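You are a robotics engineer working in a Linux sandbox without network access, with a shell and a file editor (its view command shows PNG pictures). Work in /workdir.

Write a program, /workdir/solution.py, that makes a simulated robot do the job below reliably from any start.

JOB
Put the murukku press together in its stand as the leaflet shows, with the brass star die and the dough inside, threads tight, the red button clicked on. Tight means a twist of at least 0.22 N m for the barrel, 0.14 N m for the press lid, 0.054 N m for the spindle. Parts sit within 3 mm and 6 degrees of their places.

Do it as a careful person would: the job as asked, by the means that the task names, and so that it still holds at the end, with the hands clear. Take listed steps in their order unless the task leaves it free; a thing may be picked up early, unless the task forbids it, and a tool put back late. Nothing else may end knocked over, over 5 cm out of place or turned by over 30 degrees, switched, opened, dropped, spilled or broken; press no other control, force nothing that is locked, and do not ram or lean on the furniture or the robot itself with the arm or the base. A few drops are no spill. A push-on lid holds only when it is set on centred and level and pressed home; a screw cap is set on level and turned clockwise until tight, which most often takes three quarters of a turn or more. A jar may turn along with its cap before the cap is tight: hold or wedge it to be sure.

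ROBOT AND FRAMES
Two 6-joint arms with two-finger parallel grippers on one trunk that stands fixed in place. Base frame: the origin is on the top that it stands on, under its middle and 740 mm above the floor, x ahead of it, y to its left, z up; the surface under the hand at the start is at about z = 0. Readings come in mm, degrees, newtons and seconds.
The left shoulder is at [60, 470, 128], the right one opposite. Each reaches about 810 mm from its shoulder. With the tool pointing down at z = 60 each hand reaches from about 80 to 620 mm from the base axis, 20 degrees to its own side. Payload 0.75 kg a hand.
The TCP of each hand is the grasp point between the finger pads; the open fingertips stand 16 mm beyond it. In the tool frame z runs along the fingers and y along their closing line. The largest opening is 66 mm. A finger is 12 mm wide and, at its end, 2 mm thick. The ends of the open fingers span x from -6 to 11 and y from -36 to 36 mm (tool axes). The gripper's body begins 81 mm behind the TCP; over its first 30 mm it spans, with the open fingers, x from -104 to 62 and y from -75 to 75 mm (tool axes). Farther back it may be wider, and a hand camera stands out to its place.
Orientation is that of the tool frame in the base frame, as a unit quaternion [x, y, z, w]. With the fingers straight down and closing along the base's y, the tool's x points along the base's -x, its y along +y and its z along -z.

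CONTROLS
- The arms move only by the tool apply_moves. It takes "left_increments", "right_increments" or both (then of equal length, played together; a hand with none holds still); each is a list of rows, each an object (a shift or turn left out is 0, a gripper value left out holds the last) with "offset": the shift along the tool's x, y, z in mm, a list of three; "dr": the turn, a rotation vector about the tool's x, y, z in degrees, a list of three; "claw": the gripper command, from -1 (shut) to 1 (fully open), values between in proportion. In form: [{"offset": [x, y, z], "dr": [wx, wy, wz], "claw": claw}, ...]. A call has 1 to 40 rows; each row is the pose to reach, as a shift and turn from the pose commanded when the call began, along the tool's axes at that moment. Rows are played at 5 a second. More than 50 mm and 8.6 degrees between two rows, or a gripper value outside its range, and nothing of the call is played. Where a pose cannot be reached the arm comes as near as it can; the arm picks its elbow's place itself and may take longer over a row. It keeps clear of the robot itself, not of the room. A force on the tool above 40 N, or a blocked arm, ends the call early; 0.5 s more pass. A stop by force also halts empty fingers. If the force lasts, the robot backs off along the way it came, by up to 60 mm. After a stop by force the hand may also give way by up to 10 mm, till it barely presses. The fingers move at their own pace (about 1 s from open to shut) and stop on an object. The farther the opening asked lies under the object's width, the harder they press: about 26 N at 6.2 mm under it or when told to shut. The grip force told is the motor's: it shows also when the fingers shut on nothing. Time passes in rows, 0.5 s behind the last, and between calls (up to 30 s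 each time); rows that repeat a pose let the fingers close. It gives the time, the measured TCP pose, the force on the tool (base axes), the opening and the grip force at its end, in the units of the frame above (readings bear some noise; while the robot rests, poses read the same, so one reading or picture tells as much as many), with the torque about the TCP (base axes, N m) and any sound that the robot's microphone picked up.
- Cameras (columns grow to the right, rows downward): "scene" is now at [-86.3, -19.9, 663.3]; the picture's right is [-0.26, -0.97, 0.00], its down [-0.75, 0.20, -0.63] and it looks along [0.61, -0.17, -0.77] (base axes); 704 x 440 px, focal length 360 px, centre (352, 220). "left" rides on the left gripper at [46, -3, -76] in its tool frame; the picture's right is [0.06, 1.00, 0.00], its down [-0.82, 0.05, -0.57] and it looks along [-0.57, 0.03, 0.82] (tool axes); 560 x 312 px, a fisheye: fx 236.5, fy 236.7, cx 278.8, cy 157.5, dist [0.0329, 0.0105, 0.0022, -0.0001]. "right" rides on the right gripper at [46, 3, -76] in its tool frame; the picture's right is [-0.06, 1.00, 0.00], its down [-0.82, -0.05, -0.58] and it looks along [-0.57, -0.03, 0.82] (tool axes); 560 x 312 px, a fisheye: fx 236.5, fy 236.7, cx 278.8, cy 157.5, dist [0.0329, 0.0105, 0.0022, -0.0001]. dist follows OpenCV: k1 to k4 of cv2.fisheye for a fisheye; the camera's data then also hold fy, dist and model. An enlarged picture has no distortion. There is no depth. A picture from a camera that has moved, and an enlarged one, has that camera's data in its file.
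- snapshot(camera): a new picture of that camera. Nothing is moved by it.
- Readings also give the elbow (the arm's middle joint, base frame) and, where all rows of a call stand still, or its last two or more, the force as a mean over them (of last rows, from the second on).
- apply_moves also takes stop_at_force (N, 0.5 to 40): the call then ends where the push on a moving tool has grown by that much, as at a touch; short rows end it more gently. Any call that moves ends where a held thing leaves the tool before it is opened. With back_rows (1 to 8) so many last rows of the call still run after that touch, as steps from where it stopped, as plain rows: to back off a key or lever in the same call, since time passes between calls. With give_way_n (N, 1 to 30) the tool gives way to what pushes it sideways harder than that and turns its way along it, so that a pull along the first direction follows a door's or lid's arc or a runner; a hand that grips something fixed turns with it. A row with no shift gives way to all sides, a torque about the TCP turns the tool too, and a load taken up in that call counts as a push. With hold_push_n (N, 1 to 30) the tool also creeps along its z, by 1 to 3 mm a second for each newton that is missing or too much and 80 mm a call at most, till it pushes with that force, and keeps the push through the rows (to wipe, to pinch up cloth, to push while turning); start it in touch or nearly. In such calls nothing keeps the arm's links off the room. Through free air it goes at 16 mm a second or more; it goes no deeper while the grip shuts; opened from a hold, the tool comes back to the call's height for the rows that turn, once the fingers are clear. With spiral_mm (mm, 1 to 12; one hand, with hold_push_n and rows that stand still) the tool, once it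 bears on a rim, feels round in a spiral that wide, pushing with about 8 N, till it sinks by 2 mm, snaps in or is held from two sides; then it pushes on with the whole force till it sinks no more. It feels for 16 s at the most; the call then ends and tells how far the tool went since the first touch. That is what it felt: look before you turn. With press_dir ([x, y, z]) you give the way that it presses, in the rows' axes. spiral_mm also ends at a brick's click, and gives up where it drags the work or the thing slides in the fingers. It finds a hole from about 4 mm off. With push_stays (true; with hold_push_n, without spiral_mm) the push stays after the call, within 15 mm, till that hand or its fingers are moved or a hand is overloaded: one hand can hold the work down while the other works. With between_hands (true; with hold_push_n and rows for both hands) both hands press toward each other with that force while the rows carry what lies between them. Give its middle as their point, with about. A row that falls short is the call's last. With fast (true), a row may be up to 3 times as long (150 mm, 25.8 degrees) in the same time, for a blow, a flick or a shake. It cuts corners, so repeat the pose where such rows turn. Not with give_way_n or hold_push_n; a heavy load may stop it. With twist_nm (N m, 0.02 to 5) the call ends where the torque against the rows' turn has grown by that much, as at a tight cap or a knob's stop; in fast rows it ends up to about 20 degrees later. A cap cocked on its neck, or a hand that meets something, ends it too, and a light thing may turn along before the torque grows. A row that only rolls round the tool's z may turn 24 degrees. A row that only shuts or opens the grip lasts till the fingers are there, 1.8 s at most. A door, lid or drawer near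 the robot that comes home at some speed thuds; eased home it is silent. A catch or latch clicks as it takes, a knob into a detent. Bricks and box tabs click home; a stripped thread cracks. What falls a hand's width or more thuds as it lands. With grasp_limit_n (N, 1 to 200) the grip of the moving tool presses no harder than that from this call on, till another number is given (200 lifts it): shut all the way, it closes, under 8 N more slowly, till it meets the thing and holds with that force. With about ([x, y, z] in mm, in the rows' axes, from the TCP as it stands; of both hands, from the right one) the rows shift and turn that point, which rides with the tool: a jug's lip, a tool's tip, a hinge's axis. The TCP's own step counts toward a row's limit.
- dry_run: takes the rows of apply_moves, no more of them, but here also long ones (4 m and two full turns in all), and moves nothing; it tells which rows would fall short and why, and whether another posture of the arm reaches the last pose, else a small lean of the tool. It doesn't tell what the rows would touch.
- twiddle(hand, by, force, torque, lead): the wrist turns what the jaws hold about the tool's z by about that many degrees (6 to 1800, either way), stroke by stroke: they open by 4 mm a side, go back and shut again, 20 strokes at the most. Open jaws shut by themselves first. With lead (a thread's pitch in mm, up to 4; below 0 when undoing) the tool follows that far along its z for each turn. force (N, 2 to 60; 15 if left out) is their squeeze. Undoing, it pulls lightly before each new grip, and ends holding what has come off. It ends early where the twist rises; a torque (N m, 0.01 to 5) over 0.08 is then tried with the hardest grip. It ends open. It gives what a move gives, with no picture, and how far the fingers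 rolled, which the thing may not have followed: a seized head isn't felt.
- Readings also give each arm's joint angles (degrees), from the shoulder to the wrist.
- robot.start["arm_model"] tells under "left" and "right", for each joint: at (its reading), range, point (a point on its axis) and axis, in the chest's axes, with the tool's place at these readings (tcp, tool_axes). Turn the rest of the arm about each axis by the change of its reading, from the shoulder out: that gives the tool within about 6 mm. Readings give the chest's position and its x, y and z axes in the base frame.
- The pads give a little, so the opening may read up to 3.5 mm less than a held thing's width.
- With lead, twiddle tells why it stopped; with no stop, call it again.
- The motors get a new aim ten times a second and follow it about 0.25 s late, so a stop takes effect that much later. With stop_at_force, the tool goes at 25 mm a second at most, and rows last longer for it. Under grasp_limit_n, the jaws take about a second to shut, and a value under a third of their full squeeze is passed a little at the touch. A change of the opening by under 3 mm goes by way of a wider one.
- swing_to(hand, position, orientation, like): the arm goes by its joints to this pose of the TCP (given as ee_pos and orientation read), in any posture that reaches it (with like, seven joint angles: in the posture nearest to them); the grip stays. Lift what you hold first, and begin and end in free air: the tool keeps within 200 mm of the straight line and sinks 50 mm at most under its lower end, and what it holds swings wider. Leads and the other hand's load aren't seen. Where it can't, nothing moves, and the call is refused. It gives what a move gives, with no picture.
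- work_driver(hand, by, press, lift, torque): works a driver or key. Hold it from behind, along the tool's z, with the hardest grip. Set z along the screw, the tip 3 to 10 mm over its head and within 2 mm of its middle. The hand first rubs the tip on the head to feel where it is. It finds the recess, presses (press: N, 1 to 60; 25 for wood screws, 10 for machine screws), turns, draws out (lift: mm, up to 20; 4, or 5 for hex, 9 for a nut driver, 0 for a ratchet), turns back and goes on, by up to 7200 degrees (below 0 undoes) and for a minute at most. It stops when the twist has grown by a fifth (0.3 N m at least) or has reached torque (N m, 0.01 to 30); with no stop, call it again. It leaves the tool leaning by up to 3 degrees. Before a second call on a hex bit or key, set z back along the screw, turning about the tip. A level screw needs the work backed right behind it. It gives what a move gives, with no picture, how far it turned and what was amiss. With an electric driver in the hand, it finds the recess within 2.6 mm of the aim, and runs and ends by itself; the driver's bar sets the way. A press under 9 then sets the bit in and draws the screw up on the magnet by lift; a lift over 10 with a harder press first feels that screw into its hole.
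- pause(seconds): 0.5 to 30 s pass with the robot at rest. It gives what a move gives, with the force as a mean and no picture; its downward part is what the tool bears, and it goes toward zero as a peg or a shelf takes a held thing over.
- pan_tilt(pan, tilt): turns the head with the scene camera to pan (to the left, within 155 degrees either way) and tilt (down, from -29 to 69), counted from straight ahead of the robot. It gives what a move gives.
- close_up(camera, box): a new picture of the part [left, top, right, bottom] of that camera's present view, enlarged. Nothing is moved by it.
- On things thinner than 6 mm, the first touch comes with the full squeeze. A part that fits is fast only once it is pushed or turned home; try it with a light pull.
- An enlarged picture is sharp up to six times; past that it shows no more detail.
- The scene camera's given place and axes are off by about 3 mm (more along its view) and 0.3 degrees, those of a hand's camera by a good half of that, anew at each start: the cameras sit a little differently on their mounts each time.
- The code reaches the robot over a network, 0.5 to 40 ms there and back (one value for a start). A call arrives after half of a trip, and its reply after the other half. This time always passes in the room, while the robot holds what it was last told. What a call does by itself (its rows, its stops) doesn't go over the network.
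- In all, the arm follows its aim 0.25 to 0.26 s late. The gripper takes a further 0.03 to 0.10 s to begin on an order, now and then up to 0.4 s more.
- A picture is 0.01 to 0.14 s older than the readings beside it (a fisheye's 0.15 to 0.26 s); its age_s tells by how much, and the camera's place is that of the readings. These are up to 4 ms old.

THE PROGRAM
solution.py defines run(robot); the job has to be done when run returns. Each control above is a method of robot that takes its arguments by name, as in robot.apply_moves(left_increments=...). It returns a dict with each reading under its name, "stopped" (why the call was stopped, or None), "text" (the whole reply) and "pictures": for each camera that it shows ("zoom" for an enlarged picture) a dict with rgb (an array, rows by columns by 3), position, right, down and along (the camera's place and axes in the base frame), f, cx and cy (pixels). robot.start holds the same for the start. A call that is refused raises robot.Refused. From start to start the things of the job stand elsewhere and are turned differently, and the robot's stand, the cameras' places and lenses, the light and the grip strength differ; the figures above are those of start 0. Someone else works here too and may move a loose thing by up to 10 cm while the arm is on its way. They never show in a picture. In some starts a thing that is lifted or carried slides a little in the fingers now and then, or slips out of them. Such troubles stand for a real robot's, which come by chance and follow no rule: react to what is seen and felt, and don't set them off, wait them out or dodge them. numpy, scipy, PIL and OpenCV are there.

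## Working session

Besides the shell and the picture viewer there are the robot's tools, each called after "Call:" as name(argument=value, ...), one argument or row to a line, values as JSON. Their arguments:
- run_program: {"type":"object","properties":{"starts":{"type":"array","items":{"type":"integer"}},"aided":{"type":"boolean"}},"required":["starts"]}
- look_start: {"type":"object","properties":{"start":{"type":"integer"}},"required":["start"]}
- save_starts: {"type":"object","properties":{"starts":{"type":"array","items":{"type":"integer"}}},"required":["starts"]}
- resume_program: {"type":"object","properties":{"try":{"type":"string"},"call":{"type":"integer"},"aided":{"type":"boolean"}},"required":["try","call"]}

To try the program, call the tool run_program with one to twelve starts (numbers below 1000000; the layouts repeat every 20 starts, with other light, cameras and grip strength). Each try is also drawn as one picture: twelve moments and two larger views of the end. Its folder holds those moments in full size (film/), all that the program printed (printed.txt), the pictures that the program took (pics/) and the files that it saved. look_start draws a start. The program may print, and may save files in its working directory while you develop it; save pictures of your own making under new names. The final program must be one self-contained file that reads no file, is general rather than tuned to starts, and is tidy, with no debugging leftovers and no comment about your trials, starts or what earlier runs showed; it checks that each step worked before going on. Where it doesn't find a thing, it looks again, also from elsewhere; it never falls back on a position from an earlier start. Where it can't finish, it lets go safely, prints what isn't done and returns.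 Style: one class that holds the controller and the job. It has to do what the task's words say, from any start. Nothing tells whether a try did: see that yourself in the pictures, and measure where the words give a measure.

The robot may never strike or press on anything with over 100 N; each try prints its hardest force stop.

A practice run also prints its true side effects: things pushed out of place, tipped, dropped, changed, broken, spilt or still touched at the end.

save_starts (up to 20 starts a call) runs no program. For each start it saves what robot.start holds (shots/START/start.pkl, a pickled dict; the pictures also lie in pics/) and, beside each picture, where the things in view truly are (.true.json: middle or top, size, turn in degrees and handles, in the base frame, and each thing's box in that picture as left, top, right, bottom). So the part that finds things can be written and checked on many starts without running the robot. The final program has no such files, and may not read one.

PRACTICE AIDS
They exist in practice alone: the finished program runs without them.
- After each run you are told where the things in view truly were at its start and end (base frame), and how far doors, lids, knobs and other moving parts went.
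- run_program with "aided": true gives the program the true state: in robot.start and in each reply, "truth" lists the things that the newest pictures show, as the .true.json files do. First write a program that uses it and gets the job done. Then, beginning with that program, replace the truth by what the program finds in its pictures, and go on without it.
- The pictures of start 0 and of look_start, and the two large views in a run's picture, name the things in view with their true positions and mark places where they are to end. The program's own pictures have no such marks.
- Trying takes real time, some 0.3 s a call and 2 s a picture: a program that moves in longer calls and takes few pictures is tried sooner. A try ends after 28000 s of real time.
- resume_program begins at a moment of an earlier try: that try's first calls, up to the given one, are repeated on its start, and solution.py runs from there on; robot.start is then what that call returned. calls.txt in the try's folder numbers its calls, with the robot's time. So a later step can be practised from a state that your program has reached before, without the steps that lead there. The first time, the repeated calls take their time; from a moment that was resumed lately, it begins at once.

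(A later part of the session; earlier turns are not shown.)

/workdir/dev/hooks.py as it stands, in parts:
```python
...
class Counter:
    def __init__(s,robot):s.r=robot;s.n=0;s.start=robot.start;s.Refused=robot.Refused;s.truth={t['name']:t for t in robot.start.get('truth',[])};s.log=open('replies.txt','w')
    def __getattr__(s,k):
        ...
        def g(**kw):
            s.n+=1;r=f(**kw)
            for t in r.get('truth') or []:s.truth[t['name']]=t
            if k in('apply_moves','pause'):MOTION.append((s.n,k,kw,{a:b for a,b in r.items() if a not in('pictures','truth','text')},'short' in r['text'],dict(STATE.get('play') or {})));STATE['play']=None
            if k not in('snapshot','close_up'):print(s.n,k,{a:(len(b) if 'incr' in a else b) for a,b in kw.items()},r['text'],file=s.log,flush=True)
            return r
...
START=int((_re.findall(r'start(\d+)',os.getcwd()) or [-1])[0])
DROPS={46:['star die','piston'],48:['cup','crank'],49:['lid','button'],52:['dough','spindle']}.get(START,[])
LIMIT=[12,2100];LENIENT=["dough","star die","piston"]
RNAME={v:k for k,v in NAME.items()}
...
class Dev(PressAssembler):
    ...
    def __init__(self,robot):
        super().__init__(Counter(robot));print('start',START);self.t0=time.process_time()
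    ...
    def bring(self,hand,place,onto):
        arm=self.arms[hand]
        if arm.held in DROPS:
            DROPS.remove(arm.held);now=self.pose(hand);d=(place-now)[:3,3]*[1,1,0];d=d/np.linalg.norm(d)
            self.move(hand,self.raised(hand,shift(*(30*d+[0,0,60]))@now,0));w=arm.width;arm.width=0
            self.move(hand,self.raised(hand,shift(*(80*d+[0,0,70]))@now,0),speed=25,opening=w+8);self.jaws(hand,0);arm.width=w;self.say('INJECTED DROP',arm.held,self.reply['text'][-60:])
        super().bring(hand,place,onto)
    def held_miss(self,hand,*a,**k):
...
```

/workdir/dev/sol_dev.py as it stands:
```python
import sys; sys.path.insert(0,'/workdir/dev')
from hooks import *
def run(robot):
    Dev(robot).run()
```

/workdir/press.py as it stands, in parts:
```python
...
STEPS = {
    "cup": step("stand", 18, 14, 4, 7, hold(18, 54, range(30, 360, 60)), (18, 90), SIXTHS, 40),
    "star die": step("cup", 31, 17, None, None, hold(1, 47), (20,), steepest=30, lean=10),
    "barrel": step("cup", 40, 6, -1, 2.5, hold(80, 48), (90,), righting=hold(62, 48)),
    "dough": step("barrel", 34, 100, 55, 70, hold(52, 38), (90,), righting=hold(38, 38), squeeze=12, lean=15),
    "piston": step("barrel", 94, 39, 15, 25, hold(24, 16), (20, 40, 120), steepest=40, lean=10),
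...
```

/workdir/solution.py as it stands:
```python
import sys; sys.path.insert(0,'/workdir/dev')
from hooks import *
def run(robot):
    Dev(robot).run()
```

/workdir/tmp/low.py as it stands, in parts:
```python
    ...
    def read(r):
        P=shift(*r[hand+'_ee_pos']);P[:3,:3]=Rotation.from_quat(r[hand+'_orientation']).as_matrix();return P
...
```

Call:
run_program(
  starts=[111,112,113,114,115,116,117,118,119,120,121,122],
  aided=true,
)

```text
start 111: the program ran to its end; ended at 1121 s after 626 calls; force stops 0; side effects: none; picture: runs/027_start111/film.png
truly, at the start (base frame, mm): die cup middle [200.0, 291.0, 24.0], turned -22.0 degrees; star die middle [425.0, 330.0, 26.0], turned -90.0 degrees; dough roll middle [249.0, 92.0, 42.0], turned 148.0 degrees; piston middle [479.0, -331.0, 28.0], turned 155.0 degrees; press crank middle [283.0, -273.0, 36.0], turned 85.0 degrees; barrel middle [138.0, 240.0, 24.0], turned 88.0 degrees; press lid middle [298.0, -89.0, 28.0], turned 36.0 degrees; spindle middle [415.0, -170.0, 59.0], turned -90.0 degrees; end button middle [380.0, -21.0, 20.0], turned -152.0 degrees; iron stand middle [395.0, 80.0, 26.0], turned -90.0 degrees; ribbon die middle [425.0, 250.0, 26.0], turned -90.0 degrees; press board middle [460.0, 80.0, 19.0], turned -90.0 degrees; sev die middle [425.0, 410.0, 26.0], turned -90.0 degrees; leaflet middle [628.0, 280.0, 145.0], turned -90.0 degrees
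truly, at the end (base frame, mm): die cup middle [395.0, 80.0, 42.0], turned -32.0 degrees; press crank middle [409.0, 50.0, 238.0], turned -65.0 degrees; barrel middle [395.0, 80.0, 93.0], turned -134.0 degrees; press lid middle [395.0, 80.0, 145.0], turned 62.0 degrees; spindle middle [395.0, 80.0, 190.0], turned -66.0 degrees; end button middle [395.0, 80.0, 235.0], turned 136.0 degrees; sev die middle [425.0, 410.0, 26.0], turned -90.0 degrees; ribbon die middle [425.0, 250.0, 26.0], turned -90.0 degrees; leaflet middle [628.0, 280.0, 145.0], turned -90.0 degrees

start 112: the program ran to its end; ended at 1061 s after 594 calls; force stops 0; side effects: none; picture: runs/027_start112/film.png
truly, at the start (base frame, mm): die cup middle [258.0, 55.0, 24.0], turned 41.0 degrees; star die middle [425.0, 330.0, 26.0], turned -90.0 degrees; dough roll middle [346.0, -98.0, 42.0], turned 95.0 degrees; piston middle [220.0, -211.0, 28.0], turned 76.0 degrees; press crank middle [205.0, -118.0, 36.0], turned 68.0 degrees; barrel middle [294.0, 313.0, 60.0], turned 69.0 degrees; press lid middle [482.0, -119.0, 26.0], turned -164.0 degrees; spindle middle [415.0, -170.0, 59.0], turned -90.0 degrees; end button middle [536.0, -236.0, 20.0], turned -33.0 degrees; iron stand middle [395.0, 80.0, 26.0], turned -90.0 degrees; press board middle [460.0, 80.0, 19.0], turned -90.0 degrees; ribbon die middle [425.0, 250.0, 26.0], turned -90.0 degrees; leaflet middle [628.0, 280.0, 145.0], turned -90.0 degrees; sev die middle [425.0, 410.0, 26.0], turned -90.0 degrees
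truly, at the end (base frame, mm): die cup middle [395.0, 80.0, 42.0], turned 27.0 degrees; press crank middle [415.0, 54.0, 238.0], turned -52.0 degrees; barrel middle [395.0, 80.0, 93.0], turned 36.0 degrees; press lid middle [395.0, 80.0, 145.0], turned -160.0 degrees; spindle middle [395.0, 80.0, 190.0], turned -52.0 degrees; end button middle [395.0, 80.0, 235.0], turned -94.0 degrees; sev die middle [425.0, 410.0, 26.0], turned -90.0 degrees; ribbon die middle [425.0, 250.0, 26.0], turned -90.0 degrees; leaflet middle [628.0, 280.0, 145.0], turned -90.0 degrees

start 113: the program ran to its end; ended at 1157 s after 605 calls; force stops 0; side effects: none; picture: runs/027_start113/film.png
truly, at the start (base frame, mm): die cup middle [165.0, -134.0, 24.0], turned 77.0 degrees; star die middle [375.0, 280.0, 26.0], turned -90.0 degrees; dough roll middle [448.0, -276.0, 42.0], turned 8.0 degrees; piston middle [134.0, -236.0, 24.0], turned 7.0 degrees; press crank middle [262.0, -358.0, 36.0], turned -149.0 degrees; barrel middle [259.0, 228.0, 60.0], turned -117.0 degrees; press lid middle [151.0, 63.0, 26.0], turned 106.0 degrees; spindle middle [365.0, -220.0, 59.0], turned -90.0 degrees; end button middle [352.0, -308.0, 20.0], turned 99.0 degrees; sev die middle [375.0, 360.0, 26.0], turned -90.0 degrees; leaflet middle [578.0, 230.0, 145.0], turned -90.0 degrees; ribbon die middle [375.0, 200.0, 26.0], turned -90.0 degrees
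truly, at the end (base frame, mm): die cup middle [345.0, 30.0, 42.0], turned 87.0 degrees; press crank middle [367.0, 6.0, 238.0], turned -47.0 degrees; barrel middle [345.0, 30.0, 93.0], turned -132.0 degrees; press lid middle [345.0, 30.0, 145.0], turned 100.0 degrees; spindle middle [345.0, 30.0, 190.0], turned -47.0 degrees; end button middle [345.0, 30.0, 235.0], turned -163.0 degrees; sev die middle [375.0, 360.0, 26.0], turned -90.0 degrees; ribbon die middle [375.0, 200.0, 26.0], turned -90.0 degrees; leaflet middle [578.0, 230.0, 145.0], turned -90.0 degrees

start 114: the program ran to its end; ended at 1122 s after 656 calls; force stops 0; side effects: none; picture: runs/027_start114/film.png
truly, at the start (base frame, mm): die cup middle [332.0, 320.0, 24.0], turned 5.0 degrees; star die middle [425.0, 230.0, 26.0], turned -90.0 degrees; dough roll middle [267.0, -79.0, 42.0], turned 171.0 degrees; piston middle [185.0, -280.0, 24.0], turned 74.0 degrees; press crank middle [202.0, -35.0, 36.0], turned 95.0 degrees; barrel middle [277.0, 84.0, 60.0], turned -138.0 degrees; press lid middle [482.0, -245.0, 26.0], turned 18.0 degrees; spindle middle [415.0, -270.0, 59.0], turned -90.0 degrees; end button middle [473.0, -353.0, 20.0], turned 142.0 degrees; ribbon die middle [425.0, 150.0, 26.0], turned -90.0 degrees; iron stand middle [395.0, -20.0, 26.0], turned -90.0 degrees; press board middle [460.0, -20.0, 19.0], turned -90.0 degrees; sev die middle [425.0, 310.0, 26.0], turned -90.0 degrees; leaflet middle [628.0, 180.0, 145.0], turned -90.0 degrees
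truly, at the end (base frame, mm): die cup middle [395.0, -20.0, 42.0], turned -33.0 degrees; star die middle [395.0, -19.0, 44.0], turned -112.0 degrees; dough roll middle [395.0, -21.0, 76.0], turned 162.0 degrees; piston middle [394.0, -21.0, 122.0], turned -45.0 degrees; press crank middle [407.0, 11.0, 238.0], turned 68.0 degrees; barrel middle [395.0, -20.0, 93.0], turned -143.0 degrees; press lid middle [395.0, -20.0, 145.0], turned 28.0 degrees; spindle middle [395.0, -20.0, 190.0], turned -52.0 degrees; end button middle [395.0, -20.0, 235.0], turned 180.0 degrees; sev die middle [425.0, 310.0, 26.0], turned -90.0 degrees; ribbon die middle [425.0, 150.0, 26.0], turned -90.0 degrees

start 115: the program ran to its end; ended at 1110 s after 643 calls; force stops 0; side effects: none; picture: runs/027_start115/film.png
truly, at the start (base frame, mm): die cup middle [212.0, 224.0, 24.0], turned 82.0 degrees; star die middle [425.0, 330.0, 26.0], turned -90.0 degrees; dough roll middle [233.0, 23.0, 42.0], turned 81.0 degrees; piston middle [428.0, -327.0, 28.0], turned 1.0 degrees; press crank middle [286.0, -286.0, 36.0], turned -41.0 degrees; barrel middle [218.0, 373.0, 60.0], turned 37.0 degrees; press lid middle [517.0, -70.0, 26.0], turned 81.0 degrees; spindle middle [415.0, -170.0, 59.0], turned -90.0 degrees; end button middle [493.0, -180.0, 20.0], turned -130.0 degrees; iron stand middle [395.0, 80.0, 26.0], turned -90.0 degrees; press board middle [460.0, 80.0, 19.0], turned -90.0 degrees; ribbon die middle [425.0, 250.0, 26.0], turned -90.0 degrees; leaflet middle [628.0, 280.0, 145.0], turned -90.0 degrees; sev die middle [425.0, 410.0, 26.0], turned -90.0 degrees
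truly, at the end (base frame, mm): die cup middle [395.0, 80.0, 42.0], turned 87.0 degrees; press crank middle [412.0, 52.0, 238.0], turned -58.0 degrees; barrel middle [395.0, 80.0, 93.0], turned -5.0 degrees; press lid middle [395.0, 80.0, 145.0], turned 72.0 degrees; spindle middle [395.0, 80.0, 190.0], turned -58.0 degrees; end button middle [395.0, 80.0, 235.0], turned 163.0 degrees; sev die middle [425.0, 410.0, 26.0], turned -90.0 degrees; ribbon die middle [425.0, 250.0, 26.0], turned -90.0 degrees; leaflet middle [628.0, 280.0, 145.0], turned -90.0 degrees

start 116: the program ran to its end; ended at 1062 s after 603 calls; force stops 0; side effects: none; picture: runs/027_start116/film.png
truly, at the start (base frame, mm): die cup middle [212.0, 379.0, 24.0], turned -91.0 degrees; star die middle [375.0, 280.0, 26.0], turned -90.0 degrees; dough roll middle [274.0, -389.0, 42.0], turned 28.0 degrees; piston middle [441.0, -292.0, 28.0], turned 86.0 degrees; press crank middle [360.0, -300.0, 36.0], turned -89.0 degrees; barrel middle [169.0, 159.0, 60.0], turned 30.0 degrees; press lid middle [149.0, 60.0, 26.0], turned -27.0 degrees; spindle middle [365.0, -220.0, 59.0], turned -90.0 degrees; end button middle [495.0, -110.0, 20.0], turned 27.0 degrees; iron stand middle [345.0, 30.0, 26.0], turned -90.0 degrees; press board middle [410.0, 30.0, 19.0], turned -90.0 degrees; ribbon die middle [375.0, 200.0, 26.0], turned -90.0 degrees; leaflet middle [578.0, 230.0, 145.0], turned -90.0 degrees; sev die middle [375.0, 360.0, 26.0], turned -90.0 degrees
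truly, at the end (base frame, mm): die cup middle [345.0, 30.0, 42.0], turned -92.0 degrees; press crank middle [363.0, 58.0, 238.0], turned 58.0 degrees; barrel middle [345.0, 30.0, 93.0], turned 31.0 degrees; press lid middle [345.0, 30.0, 145.0], turned -23.0 degrees; spindle middle [345.0, 30.0, 190.0], turned -62.0 degrees; end button middle [345.0, 30.0, 235.0], turned 43.0 degrees; sev die middle [375.0, 360.0, 26.0], turned -90.0 degrees; ribbon die middle [375.0, 200.0, 26.0], turned -90.0 degrees; leaflet middle [578.0, 230.0, 145.0], turned -90.0 degrees

start 117: the program ran to its end; ended at 1066 s after 588 calls; force stops 0; side effects: none; picture: runs/027_start117/film.png
truly, at the start (base frame, mm): die cup middle [202.0, -59.0, 24.0], turned 104.0 degrees; star die middle [425.0, 330.0, 26.0], turned -90.0 degrees; dough roll middle [349.0, -97.0, 42.0], turned -143.0 degrees; piston middle [263.0, -134.0, 28.0], turned -130.0 degrees; press crank middle [449.0, -338.0, 36.0], turned -20.0 degrees; barrel middle [258.0, 150.0, 60.0], turned 33.0 degrees; press lid middle [500.0, -97.0, 26.0], turned 131.0 degrees; spindle middle [415.0, -170.0, 59.0], turned -90.0 degrees; end button middle [306.0, -295.0, 20.0], turned 104.0 degrees; iron stand middle [395.0, 80.0, 26.0], turned -90.0 degrees; press board middle [460.0, 80.0, 19.0], turned -90.0 degrees; ribbon die middle [425.0, 250.0, 26.0], turned -90.0 degrees; leaflet middle [628.0, 280.0, 145.0], turned -90.0 degrees
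truly, at the end (base frame, mm): die cup middle [395.0, 80.0, 42.0], turned 147.0 degrees; press crank middle [412.0, 52.0, 238.0], turned -58.0 degrees; barrel middle [395.0, 80.0, 93.0], turned 36.0 degrees; press lid middle [395.0, 80.0, 145.0], turned 147.0 degrees; spindle middle [395.0, 80.0, 190.0], turned -58.0 degrees; end button middle [395.0, 80.0, 235.0], turned 47.0 degrees; sev die middle [425.0, 410.0, 26.0], turned -90.0 degrees; ribbon die middle [425.0, 250.0, 26.0], turned -90.0 degrees; leaflet middle [628.0, 280.0, 145.0], turned -90.0 degrees

start 118: the program ran to its end; ended at 1098 s after 618 calls; force stops 0; side effects: none; picture: runs/027_start118/film.png
truly, at the start (base frame, mm): die cup middle [339.0, 226.0, 24.0], turned -66.0 degrees; star die middle [425.0, 330.0, 26.0], turned -90.0 degrees; dough roll middle [213.0, -82.0, 42.0], turned -63.0 degrees; piston middle [466.0, -126.0, 28.0], turned -108.0 degrees; press crank middle [361.0, -320.0, 36.0], turned -168.0 degrees; barrel middle [219.0, 248.0, 60.0], turned -86.0 degrees; press lid middle [188.0, 147.0, 24.0], turned 58.0 degrees; spindle middle [415.0, -170.0, 59.0], turned -90.0 degrees; end button middle [424.0, -41.0, 20.0], turned -86.0 degrees; iron stand middle [395.0, 80.0, 26.0], turned -90.0 degrees; ribbon die middle [425.0, 250.0, 26.0], turned -90.0 degrees; press board middle [460.0, 80.0, 19.0], turned -90.0 degrees; sev die middle [425.0, 410.0, 26.0], turned -90.0 degrees; leaflet middle [628.0, 280.0, 145.0], turned -90.0 degrees
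truly, at the end (base frame, mm): die cup middle [395.0, 80.0, 42.0], turned -93.0 degrees; press crank middle [413.0, 52.0, 238.0], turned -58.0 degrees; barrel middle [395.0, 80.0, 93.0], turned -95.0 degrees; press lid middle [395.0, 80.0, 145.0], turned 156.0 degrees; spindle middle [395.0, 80.0, 190.0], turned -58.0 degrees; end button middle [395.0, 80.0, 235.0], turned -126.0 degrees; sev die middle [425.0, 410.0, 26.0], turned -90.0 degrees; ribbon die middle [425.0, 250.0, 26.0], turned -90.0 degrees; leaflet middle [628.0, 280.0, 145.0], turned -90.0 degrees

start 119: the program ran to its end; ended at 1073 s after 620 calls; force stops 0; side effects: none; picture: runs/027_start119/film.png
truly, at the start (base frame, mm): die cup middle [261.0, 56.0, 24.0], turned 13.0 degrees; star die middle [425.0, 330.0, 26.0], turned -90.0 degrees; dough roll middle [349.0, -136.0, 42.0], turned -152.0 degrees; piston middle [525.0, -12.0, 28.0], turned 26.0 degrees; press crank middle [371.0, -313.0, 36.0], turned -51.0 degrees; barrel middle [198.0, 227.0, 60.0], turned -171.0 degrees; press lid middle [494.0, -119.0, 26.0], turned -151.0 degrees; spindle middle [415.0, -170.0, 59.0], turned -90.0 degrees; end button middle [290.0, -6.0, 20.0], turned 137.0 degrees; iron stand middle [395.0, 80.0, 26.0], turned -90.0 degrees; press board middle [460.0, 80.0, 19.0], turned -90.0 degrees; ribbon die middle [425.0, 250.0, 26.0], turned -90.0 degrees; leaflet middle [628.0, 280.0, 145.0], turned -90.0 degrees; sev die middle [425.0, 410.0, 26.0], turned -90.0 degrees
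truly, at the end (base frame, mm): die cup middle [395.0, 80.0, 42.0], turned 28.0 degrees; press crank middle [409.0, 50.0, 238.0], turned -64.0 degrees; barrel middle [395.0, 80.0, 93.0], turned -179.0 degrees; press lid middle [395.0, 80.0, 145.0], turned 164.0 degrees; spindle middle [395.0, 80.0, 190.0], turned -64.0 degrees; end button middle [395.0, 80.0, 235.0], turned 158.0 degrees; sev die middle [425.0, 410.0, 26.0], turned -90.0 degrees; ribbon die middle [425.0, 250.0, 26.0], turned -90.0 degrees; leaflet middle [628.0, 280.0, 145.0], turned -90.0 degrees

start 120: the program ran to its end; ended at 1227 s after 691 calls; force stops 0; side effects: none; picture: runs/027_start120/film.png
truly, at the start (base frame, mm): die cup middle [280.0, 38.0, 24.0], turned -2.0 degrees; star die middle [425.0, 280.0, 26.0], turned -90.0 degrees; dough roll middle [395.0, -282.0, 42.0], turned 179.0 degrees; piston middle [196.0, -62.0, 28.0], turned 110.0 degrees; press crank middle [175.0, -263.0, 18.0], turned 122.0 degrees; barrel middle [352.0, 218.0, 60.0], turned 50.0 degrees; press lid middle [331.0, -203.0, 26.0], turned 109.0 degrees; spindle middle [415.0, -220.0, 59.0], turned -90.0 degrees; end button middle [295.0, -67.0, 20.0], turned 25.0 degrees; iron stand middle [395.0, 30.0, 26.0], turned -90.0 degrees; press board middle [460.0, 30.0, 19.0], turned -90.0 degrees; ribbon die middle [425.0, 200.0, 26.0], turned -90.0 degrees; leaflet middle [628.0, 230.0, 145.0], turned -90.0 degrees; sev die middle [425.0, 360.0, 26.0], turned -90.0 degrees
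truly, at the end (base frame, mm): die cup middle [395.0, 30.0, 42.0], turned 27.0 degrees; press crank middle [421.0, 9.0, 238.0], turned -38.0 degrees; barrel middle [395.0, 30.0, 93.0], turned 27.0 degrees; press lid middle [395.0, 30.0, 145.0], turned 131.0 degrees; spindle middle [395.0, 30.0, 190.0], turned -38.0 degrees; end button middle [395.0, 30.0, 235.0], turned 50.0 degrees; sev die middle [425.0, 360.0, 26.0], turned -90.0 degrees; ribbon die middle [425.0, 200.0, 26.0], turned -90.0 degrees; leaflet middle [628.0, 230.0, 145.0], turned -90.0 degrees

start 121: the program ran to its end; ended at 993 s after 534 calls; force stops 0; side effects: none; picture: runs/027_start121/film.png
truly, at the start (base frame, mm): die cup middle [184.0, 182.0, 21.0], turned 152.0 degrees; star die middle [425.0, 330.0, 26.0], turned -90.0 degrees; dough roll middle [212.0, 73.0, 42.0], turned 2.0 degrees; piston middle [373.0, -61.0, 28.0], turned 46.0 degrees; press crank middle [534.0, -247.0, 36.0], turned -108.0 degrees; barrel middle [336.0, 333.0, 60.0], turned -81.0 degrees; press lid middle [451.0, -33.0, 26.0], turned 89.0 degrees; spindle middle [415.0, -170.0, 59.0], turned -90.0 degrees; end button middle [505.0, -313.0, 20.0], turned 81.0 degrees; iron stand middle [395.0, 80.0, 26.0], turned -90.0 degrees; press board middle [460.0, 80.0, 19.0], turned -90.0 degrees; ribbon die middle [425.0, 250.0, 26.0], turned -90.0 degrees; leaflet middle [628.0, 280.0, 145.0], turned -90.0 degrees; sev die middle [425.0, 410.0, 26.0], turned -90.0 degrees
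truly, at the end (base frame, mm): die cup middle [395.0, 80.0, 42.0], turned -153.0 degrees; press crank middle [410.0, 51.0, 238.0], turned -62.0 degrees; barrel middle [395.0, 80.0, 93.0], turned -126.0 degrees; press lid middle [395.0, 80.0, 145.0], turned 90.0 degrees; spindle middle [395.0, 80.0, 190.0], turned -63.0 degrees; end button middle [395.0, 80.0, 235.0], turned 42.0 degrees; sev die middle [425.0, 410.0, 26.0], turned -90.0 degrees; ribbon die middle [425.0, 250.0, 26.0], turned -90.0 degrees; leaflet middle [628.0, 280.0, 145.0], turned -90.0 degrees

start 122: the program ran to its end; ended at 1090 s after 608 calls; force stops 0; side effects: none; picture: runs/027_start122/film.png
truly, at the start (base frame, mm): die cup middle [200.0, 101.0, 24.0], turned 13.0 degrees; star die middle [425.0, 330.0, 26.0], turned -90.0 degrees; dough roll middle [376.0, -311.0, 42.0], turned -88.0 degrees; piston middle [182.0, -8.0, 23.0], turned -144.0 degrees; press crank middle [438.0, -327.0, 36.0], turned 91.0 degrees; barrel middle [260.0, 329.0, 60.0], turned -172.0 degrees; press lid middle [196.0, -156.0, 26.0], turned 47.0 degrees; spindle middle [415.0, -170.0, 59.0], turned -90.0 degrees; end button middle [314.0, -243.0, 20.0], turned -106.0 degrees; sev die middle [425.0, 410.0, 26.0], turned -90.0 degrees; ribbon die middle [425.0, 250.0, 26.0], turned -90.0 degrees; leaflet middle [628.0, 280.0, 145.0], turned -90.0 degrees
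truly, at the end (base frame, mm): die cup middle [395.0, 80.0, 42.0], turned 28.0 degrees; press crank middle [412.0, 52.0, 238.0], turned -60.0 degrees; barrel middle [395.0, 80.0, 93.0], turned 154.0 degrees; press lid middle [395.0, 80.0, 145.0], turned 80.0 degrees; spindle middle [395.0, 80.0, 190.0], turned -60.0 degrees; end button middle [395.0, 80.0, 235.0], turned -169.0 degrees; sev die middle [425.0, 410.0, 26.0], turned -90.0 degrees; ribbon die middle [425.0, 250.0, 26.0], turned -90.0 degrees; leaflet middle [628.0, 280.0, 145.0], turned -90.0 degrees
```

```bash
cd /workdir && cp dev/press_v7.py solution.py; for d in runs/027_*; do echo == $d; grep -E "TROUBLE|tight|RELAY|look_round|END|Not done" $d/log.txt | cut -c1-200; grep -hoE "heard: [a-z ,]+" $d/replies.txt | sort | uniq -c | tr '\n' ' '; echo; done
```

```text
== runs/027_start111
The barrel is tight: the wrist reads 0.56 N m, its own friction included.
The lid is tight: the wrist reads 0.60 N m, its own friction included.
The spindle is tight: the wrist reads 0.26 N m, its own friction included.
c493 t865 v96 PLAN crank RELAY 1.29 right [ 72.  36.  71.   7.  66. -40.] pitch 10
c626 t1121 v122 END cpu 310
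      1 heard: snap 
== runs/027_start112
The barrel is tight: the wrist reads 0.43 N m, its own friction included.
The lid is tight: the wrist reads 0.36 N m, its own friction included.
The spindle is tight: the wrist reads 0.31 N m, its own friction included.
c477 t811 v93 PLAN crank RELAY 1.21 right [70. 41. 61. -0. 68.  1.] pitch 10
c594 t1061 v117 END cpu 308
      1 heard: snap 
== runs/027_start113
The barrel is tight: the wrist reads 0.47 N m, its own friction included.
c262 t472 v50 look_round lid None T[234.0, 59.0] z[12.0, 40.0] y107 t0
c262 t472 v50 TROUBLE RuntimeError('the lid is not where it was') ['fit:1663', 'put_in:1476', 'take:1369']
The lid is tight: the wrist reads 0.35 N m, its own friction included.
The spindle is tight: the wrist reads 0.27 N m, its own friction included.
c492 t922 v87 PLAN crank RELAY 1.20 right [ 75.  18. 101.  -1.  51.   5.] pitch 10
c605 t1157 v111 END cpu 316
      1 heard: snap 
== runs/027_start114
c21 t47 v4 look_round cup [271.0 336.3 17.9] tilt 13.0,-5.8 yaw 123 T[274.0, 333.0] z[12.0, 36.0] y7 t0
c21 t47 v4 TROUBLE RuntimeError('the cup is not where it was') ['fit:1663', 'put_in:1476', 'take:1369']
The barrel is tight: the wrist reads 0.42 N m, its own friction included.
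The lid is tight: the wrist reads 0.35 N m, its own friction included.
The spindle is tight: the wrist reads 0.28 N m, its own friction included.
c656 t1122 v124 END cpu 312
      1 heard: snap 
== runs/027_start115
c30 t59 v6 TROUBLE RuntimeError('the cup has slipped') ['fit:1663', 'put_in:1476', 'take:1387', 'move:733', 'play:759']
The barrel is tight: the wrist reads 0.41 N m, its own friction included.
The lid is tight: the wrist reads 0.35 N m, its own friction included.
The spindle is tight: the wrist reads 0.30 N m, its own friction included.
c529 t874 v99 PLAN crank RELAY 1.20 right [ 67.  37.  69.   3.  65. -14.] pitch 10
c643 t1110 v123 END cpu 314
      1 heard: snap 
== runs/027_start116
c23 t48 v4 look_round cup [196.9 294.3 12.1] tilt -0.0,0.0 yaw 35 T[194.0, 295.0] z[12.0, 36.0] y-89 t0
c23 t48 v4 TROUBLE RuntimeError('the cup is not where it was') ['fit:1663', 'put_in:1476', 'take:1369']
The barrel is tight: the wrist reads 0.43 N m, its own friction included.
The lid is tight: the wrist reads 0.34 N m, its own friction included.
The spindle is tight: the wrist reads 0.28 N m, its own friction included.
c603 t1062 v114 END cpu 290
      1 heard: snap 
== runs/027_start117
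The barrel is tight: the wrist reads 0.47 N m, its own friction included.
The lid is tight: the wrist reads 0.37 N m, its own friction included.
The spindle is tight: the wrist reads 0.26 N m, its own friction included.
c467 t820 v92 PLAN crank RELAY 1.21 right [ 69.  40.  64.   2.  66. -12.] pitch 10
c588 t1066 v115 END cpu 311
      1 heard: snap 
== runs/027_start118
The barrel is tight: the wrist reads 0.48 N m, its own friction included.
The lid is tight: the wrist reads 0.35 N m, its own friction included.
The spindle is tight: the wrist reads 0.24 N m, its own friction included.
c496 t865 v97 PLAN crank RELAY 1.20 right [ 71.  28.  84.   2.  58. -10.] pitch 10
c618 t1098 v121 END cpu 322
      1 heard: snap 
== runs/027_start119
The barrel is tight: the wrist reads 0.54 N m, its own friction included.
c277 t452 v58 TROUBLE RuntimeError('the lid has slipped') ['fit:1663', 'put_in:1483', 'bring:1392', 'travel:1243', 'move:733', 'play:759']
The lid is tight: the wrist reads 0.36 N m, its own friction included.
The spindle is tight: the wrist reads 0.29 N m, its own friction included.
c502 t846 v98 PLAN crank RELAY 1.21 right [68. 41. 61.  0. 68. -2.] pitch 10
c620 t1073 v122 END cpu 306
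      1 heard: snap 
== runs/027_start120
The barrel is tight: the wrist reads 0.45 N m, its own friction included.
The lid is tight: the wrist reads 0.34 N m, its own friction included.
c412 t712 v74 TROUBLE RuntimeError('the spindle has slipped') ['fit:1663', 'put_in:1476', 'take:1387', 'move:733', 'play:759']
The spindle is tight: the wrist reads 0.26 N m, its own friction included.
c552 t972 v98 PLAN crank RELAY 8.04 right [ 91.  52.  62. -50. 102. 126.] pitch 60
c559 t1007 v99 TROUBLE RuntimeError('the crank needs another grip') ['fit:1663', 'put_in:1476', 'take:1371']
c561 t1011 v99 PLAN crank RELAY 6.81 right [ 88.  45.  67. -43.  95. 125.] pitch 50
c691 t1227 v126 END cpu 329
      1 heard: snap 
== runs/027_start121
The barrel is tight: the wrist reads 0.54 N m, its own friction included.
The lid is tight: the wrist reads 0.34 N m, its own friction included.
The spindle is tight: the wrist reads 0.27 N m, its own friction included.
c422 t765 v84 PLAN crank RELAY 1.20 right [68. 31. 80.  0. 59. -2.] pitch 10
c534 t993 v107 END cpu 302
      1 heard: snap 
== runs/027_start122
The barrel is tight: the wrist reads 0.47 N m, its own friction included.
The lid is tight: the wrist reads 0.35 N m, its own friction included.
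The spindle is tight: the wrist reads 0.25 N m, its own friction included.
c478 t827 v94 PLAN crank RELAY 1.21 right [ 73.  35.  72.   3.  63. -18.] pitch 10
c608 t1090 v121 END cpu 332
      1 heard: snap 
```

```bash
cd /workdir && grep -E "TROUBLE" runs/02[3-7]_*/log.txt | grep -E "slipped|shifted" | sed -E 's/runs\///; s/\/log.txt:/ /; s/RuntimeError//' | cut -c1-200; ls -d runs/02[3-7]_* | wc -l; grep -A3 -E "has slipped" runs/027_start119/log.txt | cut -c1-400; grep took runs/027_start119/log.txt | cut -c1-250
```

```text
023_start25 c468 t665 v92 TROUBLE Trouble('the spindle has shifted in the fingers') ['fit:1601', 'put_in:1434', 'feed:1364', 'aim:1355', 'held_miss:1345', 'look:1051']
024_start29 c78 t103 v18 TROUBLE ('the star die has slipped') ['fit:1628', 'put_in:1442', 'take:1354', 'move:725', 'play:751']
024_start29 c372 t505 v76 TROUBLE ('the lid has slipped') ['fit:1628', 'put_in:1449', 'bring:1359', 'travel:1217', 'move:725', 'play:751']
024_start29 c499 t703 v97 TROUBLE ('the spindle has slipped') ['fit:1628', 'put_in:1449', 'bring:1359', 'travel:1217', 'move:725', 'play:751']
024_start30 c227 t320 v42 TROUBLE ('the dough has slipped') ['fit:1628', 'put_in:1449', 'bring:1359', 'travel:1217', 'move:725', 'play:751']
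024_start30 c298 t418 v58 TROUBLE ('the piston has slipped') ['fit:1628', 'put_in:1442', 'take:1354', 'move:725', 'play:751']
024_start30 c477 t692 v92 TROUBLE ('the spindle has slipped') ['fit:1628', 'put_in:1442', 'take:1354', 'move:725', 'play:751']
024_start30 c813 t1365 v158 TROUBLE ('the button has slipped') ['fit:1628', 'put_in:1449', 'bring:1359', 'travel:1217', 'move:725', 'play:751']
024_start35 c122 t159 v24 TROUBLE ('the barrel has slipped') ['fit:1628', 'put_in:1449', 'bring:1359', 'travel:1217', 'move:725', 'play:751']
024_start35 c356 t476 v67 TROUBLE ('the lid has slipped') ['fit:1628', 'put_in:1449', 'bring:1359', 'travel:1217', 'move:725', 'play:751']
024_start45 c40 t62 v9 TROUBLE ('the cup has slipped') ['fit:1628', 'put_in:1449', 'bring:1359', 'travel:1217', 'move:725', 'play:751']
025_start38 c34 t55 v7 TROUBLE ('the cup has slipped') ['fit:1640', 'put_in:1461', 'bring:1370', 'travel:1225', 'move:730', 'play:756']
025_start38 c385 t576 v77 TROUBLE ('the lid has slipped') ['fit:1640', 'put_in:1461', 'bring:1370', 'travel:1225', 'move:730', 'play:756']
025_start42 c229 t346 v44 TROUBLE ('the dough has slipped') ['fit:1640', 'put_in:1454', 'take:1365', 'move:730', 'play:756']
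025_start42 c532 t814 v97 TROUBLE ('the spindle has slipped') ['fit:1640', 'put_in:1461', 'bring:1370', 'travel:1225', 'move:730', 'play:756']
025_start44 c415 t651 v78 TROUBLE ('the spindle has slipped') ['fit:1640', 'put_in:1454', 'take:1365', 'move:730', 'play:756']
025_start46 c82 t121 v16 TROUBLE ('the star die has slipped') ['fit:1640', 'put_in:1461', 'bring:1370', 'travel:1225', 'move:730', 'play:756']
025_start46 c295 t462 v54 TROUBLE ('the piston has slipped') ['fit:1640', 'put_in:1461', 'bring:1370', 'travel:1225', 'move:730', 'play:756']
025_start48 c43 t64 v9 TROUBLE ('the cup has slipped') ['fit:1640', 'put_in:1461', 'bring:1370', 'travel:1225', 'move:730', 'play:756']
025_start48 c682 t1136 v128 TROUBLE ('the crank has slipped') ['fit:1640', 'put_in:1457', 'set_aside:1428', 'bring:1370', 'travel:1225', 'move:730', 'play:756']
025_start49 c322 t485 v66 TROUBLE ('the lid has slipped') ['fit:1640', 'put_in:1461', 'bring:1370', 'travel:1225', 'move:730', 'play:756']
025_start49 c684 t1131 v132 TROUBLE ('the button has slipped') ['fit:1640', 'put_in:1461', 'bring:1370', 'travel:1225', 'move:730', 'play:756']
025_start52 c226 t335 v43 TROUBLE ('the dough has slipped') ['fit:1640', 'put_in:1461', 'bring:1370', 'travel:1225', 'move:730', 'play:756']
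025_start52 c497 t747 v95 TROUBLE ('the spindle has slipped') ['fit:1640', 'put_in:1461', 'bring:1370', 'travel:1225', 'move:730', 'play:756']
025_start53 c295 t439 v55 TROUBLE ('the piston has slipped') ['fit:1640', 'put_in:1454', 'take:1365', 'move:730', 'play:756']
025_start53 c474 t746 v88 TROUBLE ('the spindle has slipped') ['fit:1640', 'put_in:1454', 'take:1365', 'move:730', 'play:756']
025_start54 c80 t112 v16 TROUBLE ('the star die has slipped') ['fit:1640', 'put_in:1454', 'take:1365', 'move:730', 'play:756']
027_start115 c30 t59 v6 TROUBLE ('the cup has slipped') ['fit:1663', 'put_in:1476', 'take:1387', 'move:733', 'play:759']
027_start119 c277 t452 v58 TROUBLE ('the lid has slipped') ['fit:1663', 'put_in:1483', 'bring:1392', 'travel:1243', 'move:733', 'play:759']
027_start120 c412 t712 v74 TROUBLE ('the spindle has slipped') ['fit:1663', 'put_in:1476', 'take:1387', 'move:733', 'play:759']
54
c277 t452 v58 TROUBLE RuntimeError('the lid has slipped') ['fit:1663', 'put_in:1483', 'bring:1392', 'travel:1243', 'move:733', 'play:759']
the lid has slipped
c277 t452 v58 recover [(None, 65.8), (None, 0.1)]
c288 t462 v59 survey cpu 150 stand [397.8 82.1 12.0] tilt -0.0,-0.0 yaw 30 T[395.0, 80.0] z[12.0, 40.0] y-90 t0 | lid [ 495. -118.   12.] | spindle [ 420. -169.   12.] | crank [ 356. -287.   12.] | button [293.  -4.  12.]
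c288 t462 v59 PLAN lid direct 4.37 right [58. 43. 39.  1. 68. -2.] pitch 30
c31 t63 v6 took F[1.1, 0.4, -5.5] Mz-0.06 w53.6 [262.9 59.6 44.7] tilt -0.3,-0.6 yaw 13  cup:T[261.0, 59.0] z[43.0, 68.0] y13 t1
c66 t114 v14 took F[-0.7, -1.0, -4.3] Mz0.06 w45.2 [426.1 332.3 55.3] tilt -0.1,-0.2 yaw 0  star die:T[425.0, 330.0] z[57.0, 61.0] y-90 t0
c106 t175 v24 took F[0.1, 0.4, -7.7] Mz0.09 w47.5 [197.3 230.2 46.7] tilt 0.3,-0.4 yaw 2  barrel:T[196.0, 229.0] z[46.0, 141.0] y-171 t0
c213 t352 v44 took F[-6.0, 13.2, -3.3] Mz0.07 w36.7 [352.9 -136.4 40.6] tilt -0.4,-0.0 yaw -0  dough:T[348.0, -136.0] z[42.0, 103.0] y-152 t0
c244 t400 v51 took F[-0.8, 0.5, -5.7] Mz0.07 w15.3 [528.7 -8.7 37.7] tilt -0.2,-0.4 yaw 3  piston:T[524.0, -10.0] z[38.0, 70.0] y26 t1
c276 t451 v58 took F[-0.5, -0.8, -4.6] Mz0.05 w16.5 [498.7 -118.5 46.9] tilt -0.1,0.0 yaw 3  lid:T[491.0, -120.0] z[12.0, 40.0] y-148 t0
c300 t486 v62 took F[1.6, -0.4, -5.7] Mz0.07 w20.0 [495.4 -122.0 42.5] tilt 0.7,0.7 yaw 4  lid:T[491.0, -122.0] z[42.0, 71.0] y-148 t1
c399 t670 v79 took F[-0.8, -0.4, -5.5] Mz0.04 w20.8 [418.9 -168.2 38.0] tilt 0.5,-0.3 yaw 25  spindle:T[415.0, -169.0] z[38.0, 132.0] y-89 t0
c516 t901 v101 took F[-0.6, -1.5, -6.0] Mz0.04 w19.9 [353.2 -287.5 49.1] tilt 0.4,-0.3 yaw -51  crank:T[369.0, -314.0] z[49.0, 96.0] y-51 t0
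c547 t959 v107 took F[0.2, 0.4, -4.8] Mz-0.03 w22.0 [210.0 65.3 45.0] tilt -0.8,-0.1 yaw -0  crank:T[239.0, 63.0] z[46.0, 93.0] y-2 t0
c596 t1034 v118 took F[0.1, -0.7, -5.2] Mz-0.02 w16.7 [292.6 -2.7 46.0] tilt 0.1,-0.6 yaw -0  button:T[290.0, -4.0] z[45.0, 61.0] y137 t1
```

```bash
cd /workdir && python - <<'E'
s=open('dev/hooks.py').read()
a=s.index("        if arm.held in DROPS:");b=s.index("        super().bring(hand,place,onto)")
s=s[:a]+"        if arm.held in DROPS:DROPS.remove(arm.held);self.robot.drop=(hand,arm.width,arm.held)\n"+s[b:]
s=s.replace("""            s.n+=1;r=f(**kw)
""","""            s.n+=1
            if s.drop and k=='apply_moves' and len(kw.get(s.drop[0]+'_increments',[]))>=4:
                hand,w,name=s.drop;s.drop=None;key=hand+'_increments';rows=[dict(x) for x in kw[key]];n=len(rows);j=int(RNG.uniform(0.1,0.72)*n)
                rows=rows[:j+2];rows[j]['claw']=min((w+8)/33-1,1);r=f(**{key:rows});at=r[hand+'_ee_pos'];s.n+=1;r=dict(f(**{key:[{'claw':-1}]}));r['stopped']='dropped'
                print('INJECTED DROP',name,f'row {j}/{n}',at,flush=True)
            else:r=f(**kw)
""")
s=s.replace("def __init__(s,robot):s.r=robot;","def __init__(s,robot):s.drop=None;s.r=robot;")
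import re
s=re.sub(r"DROPS=\{46.*\n","RNG=np.random.default_rng(START+1);ALL=list(STEPS)\nDROPS=[ALL[(START+k)%9] for k in (0,3,5,7)] if 200<=START<400 else []\n",s)
s=s.replace("LIMIT=[12,2100]","LIMIT=[26,2600]")
open('dev/hooks.py','w').write(s)
E
python -c "
import sys;sys.path.insert(0,'dev')
import hooks;print(hooks.DROPS,hooks.LIMIT)"; cp dev/sol_dev.py solution.py
```

```text
[] [26, 2600]
```

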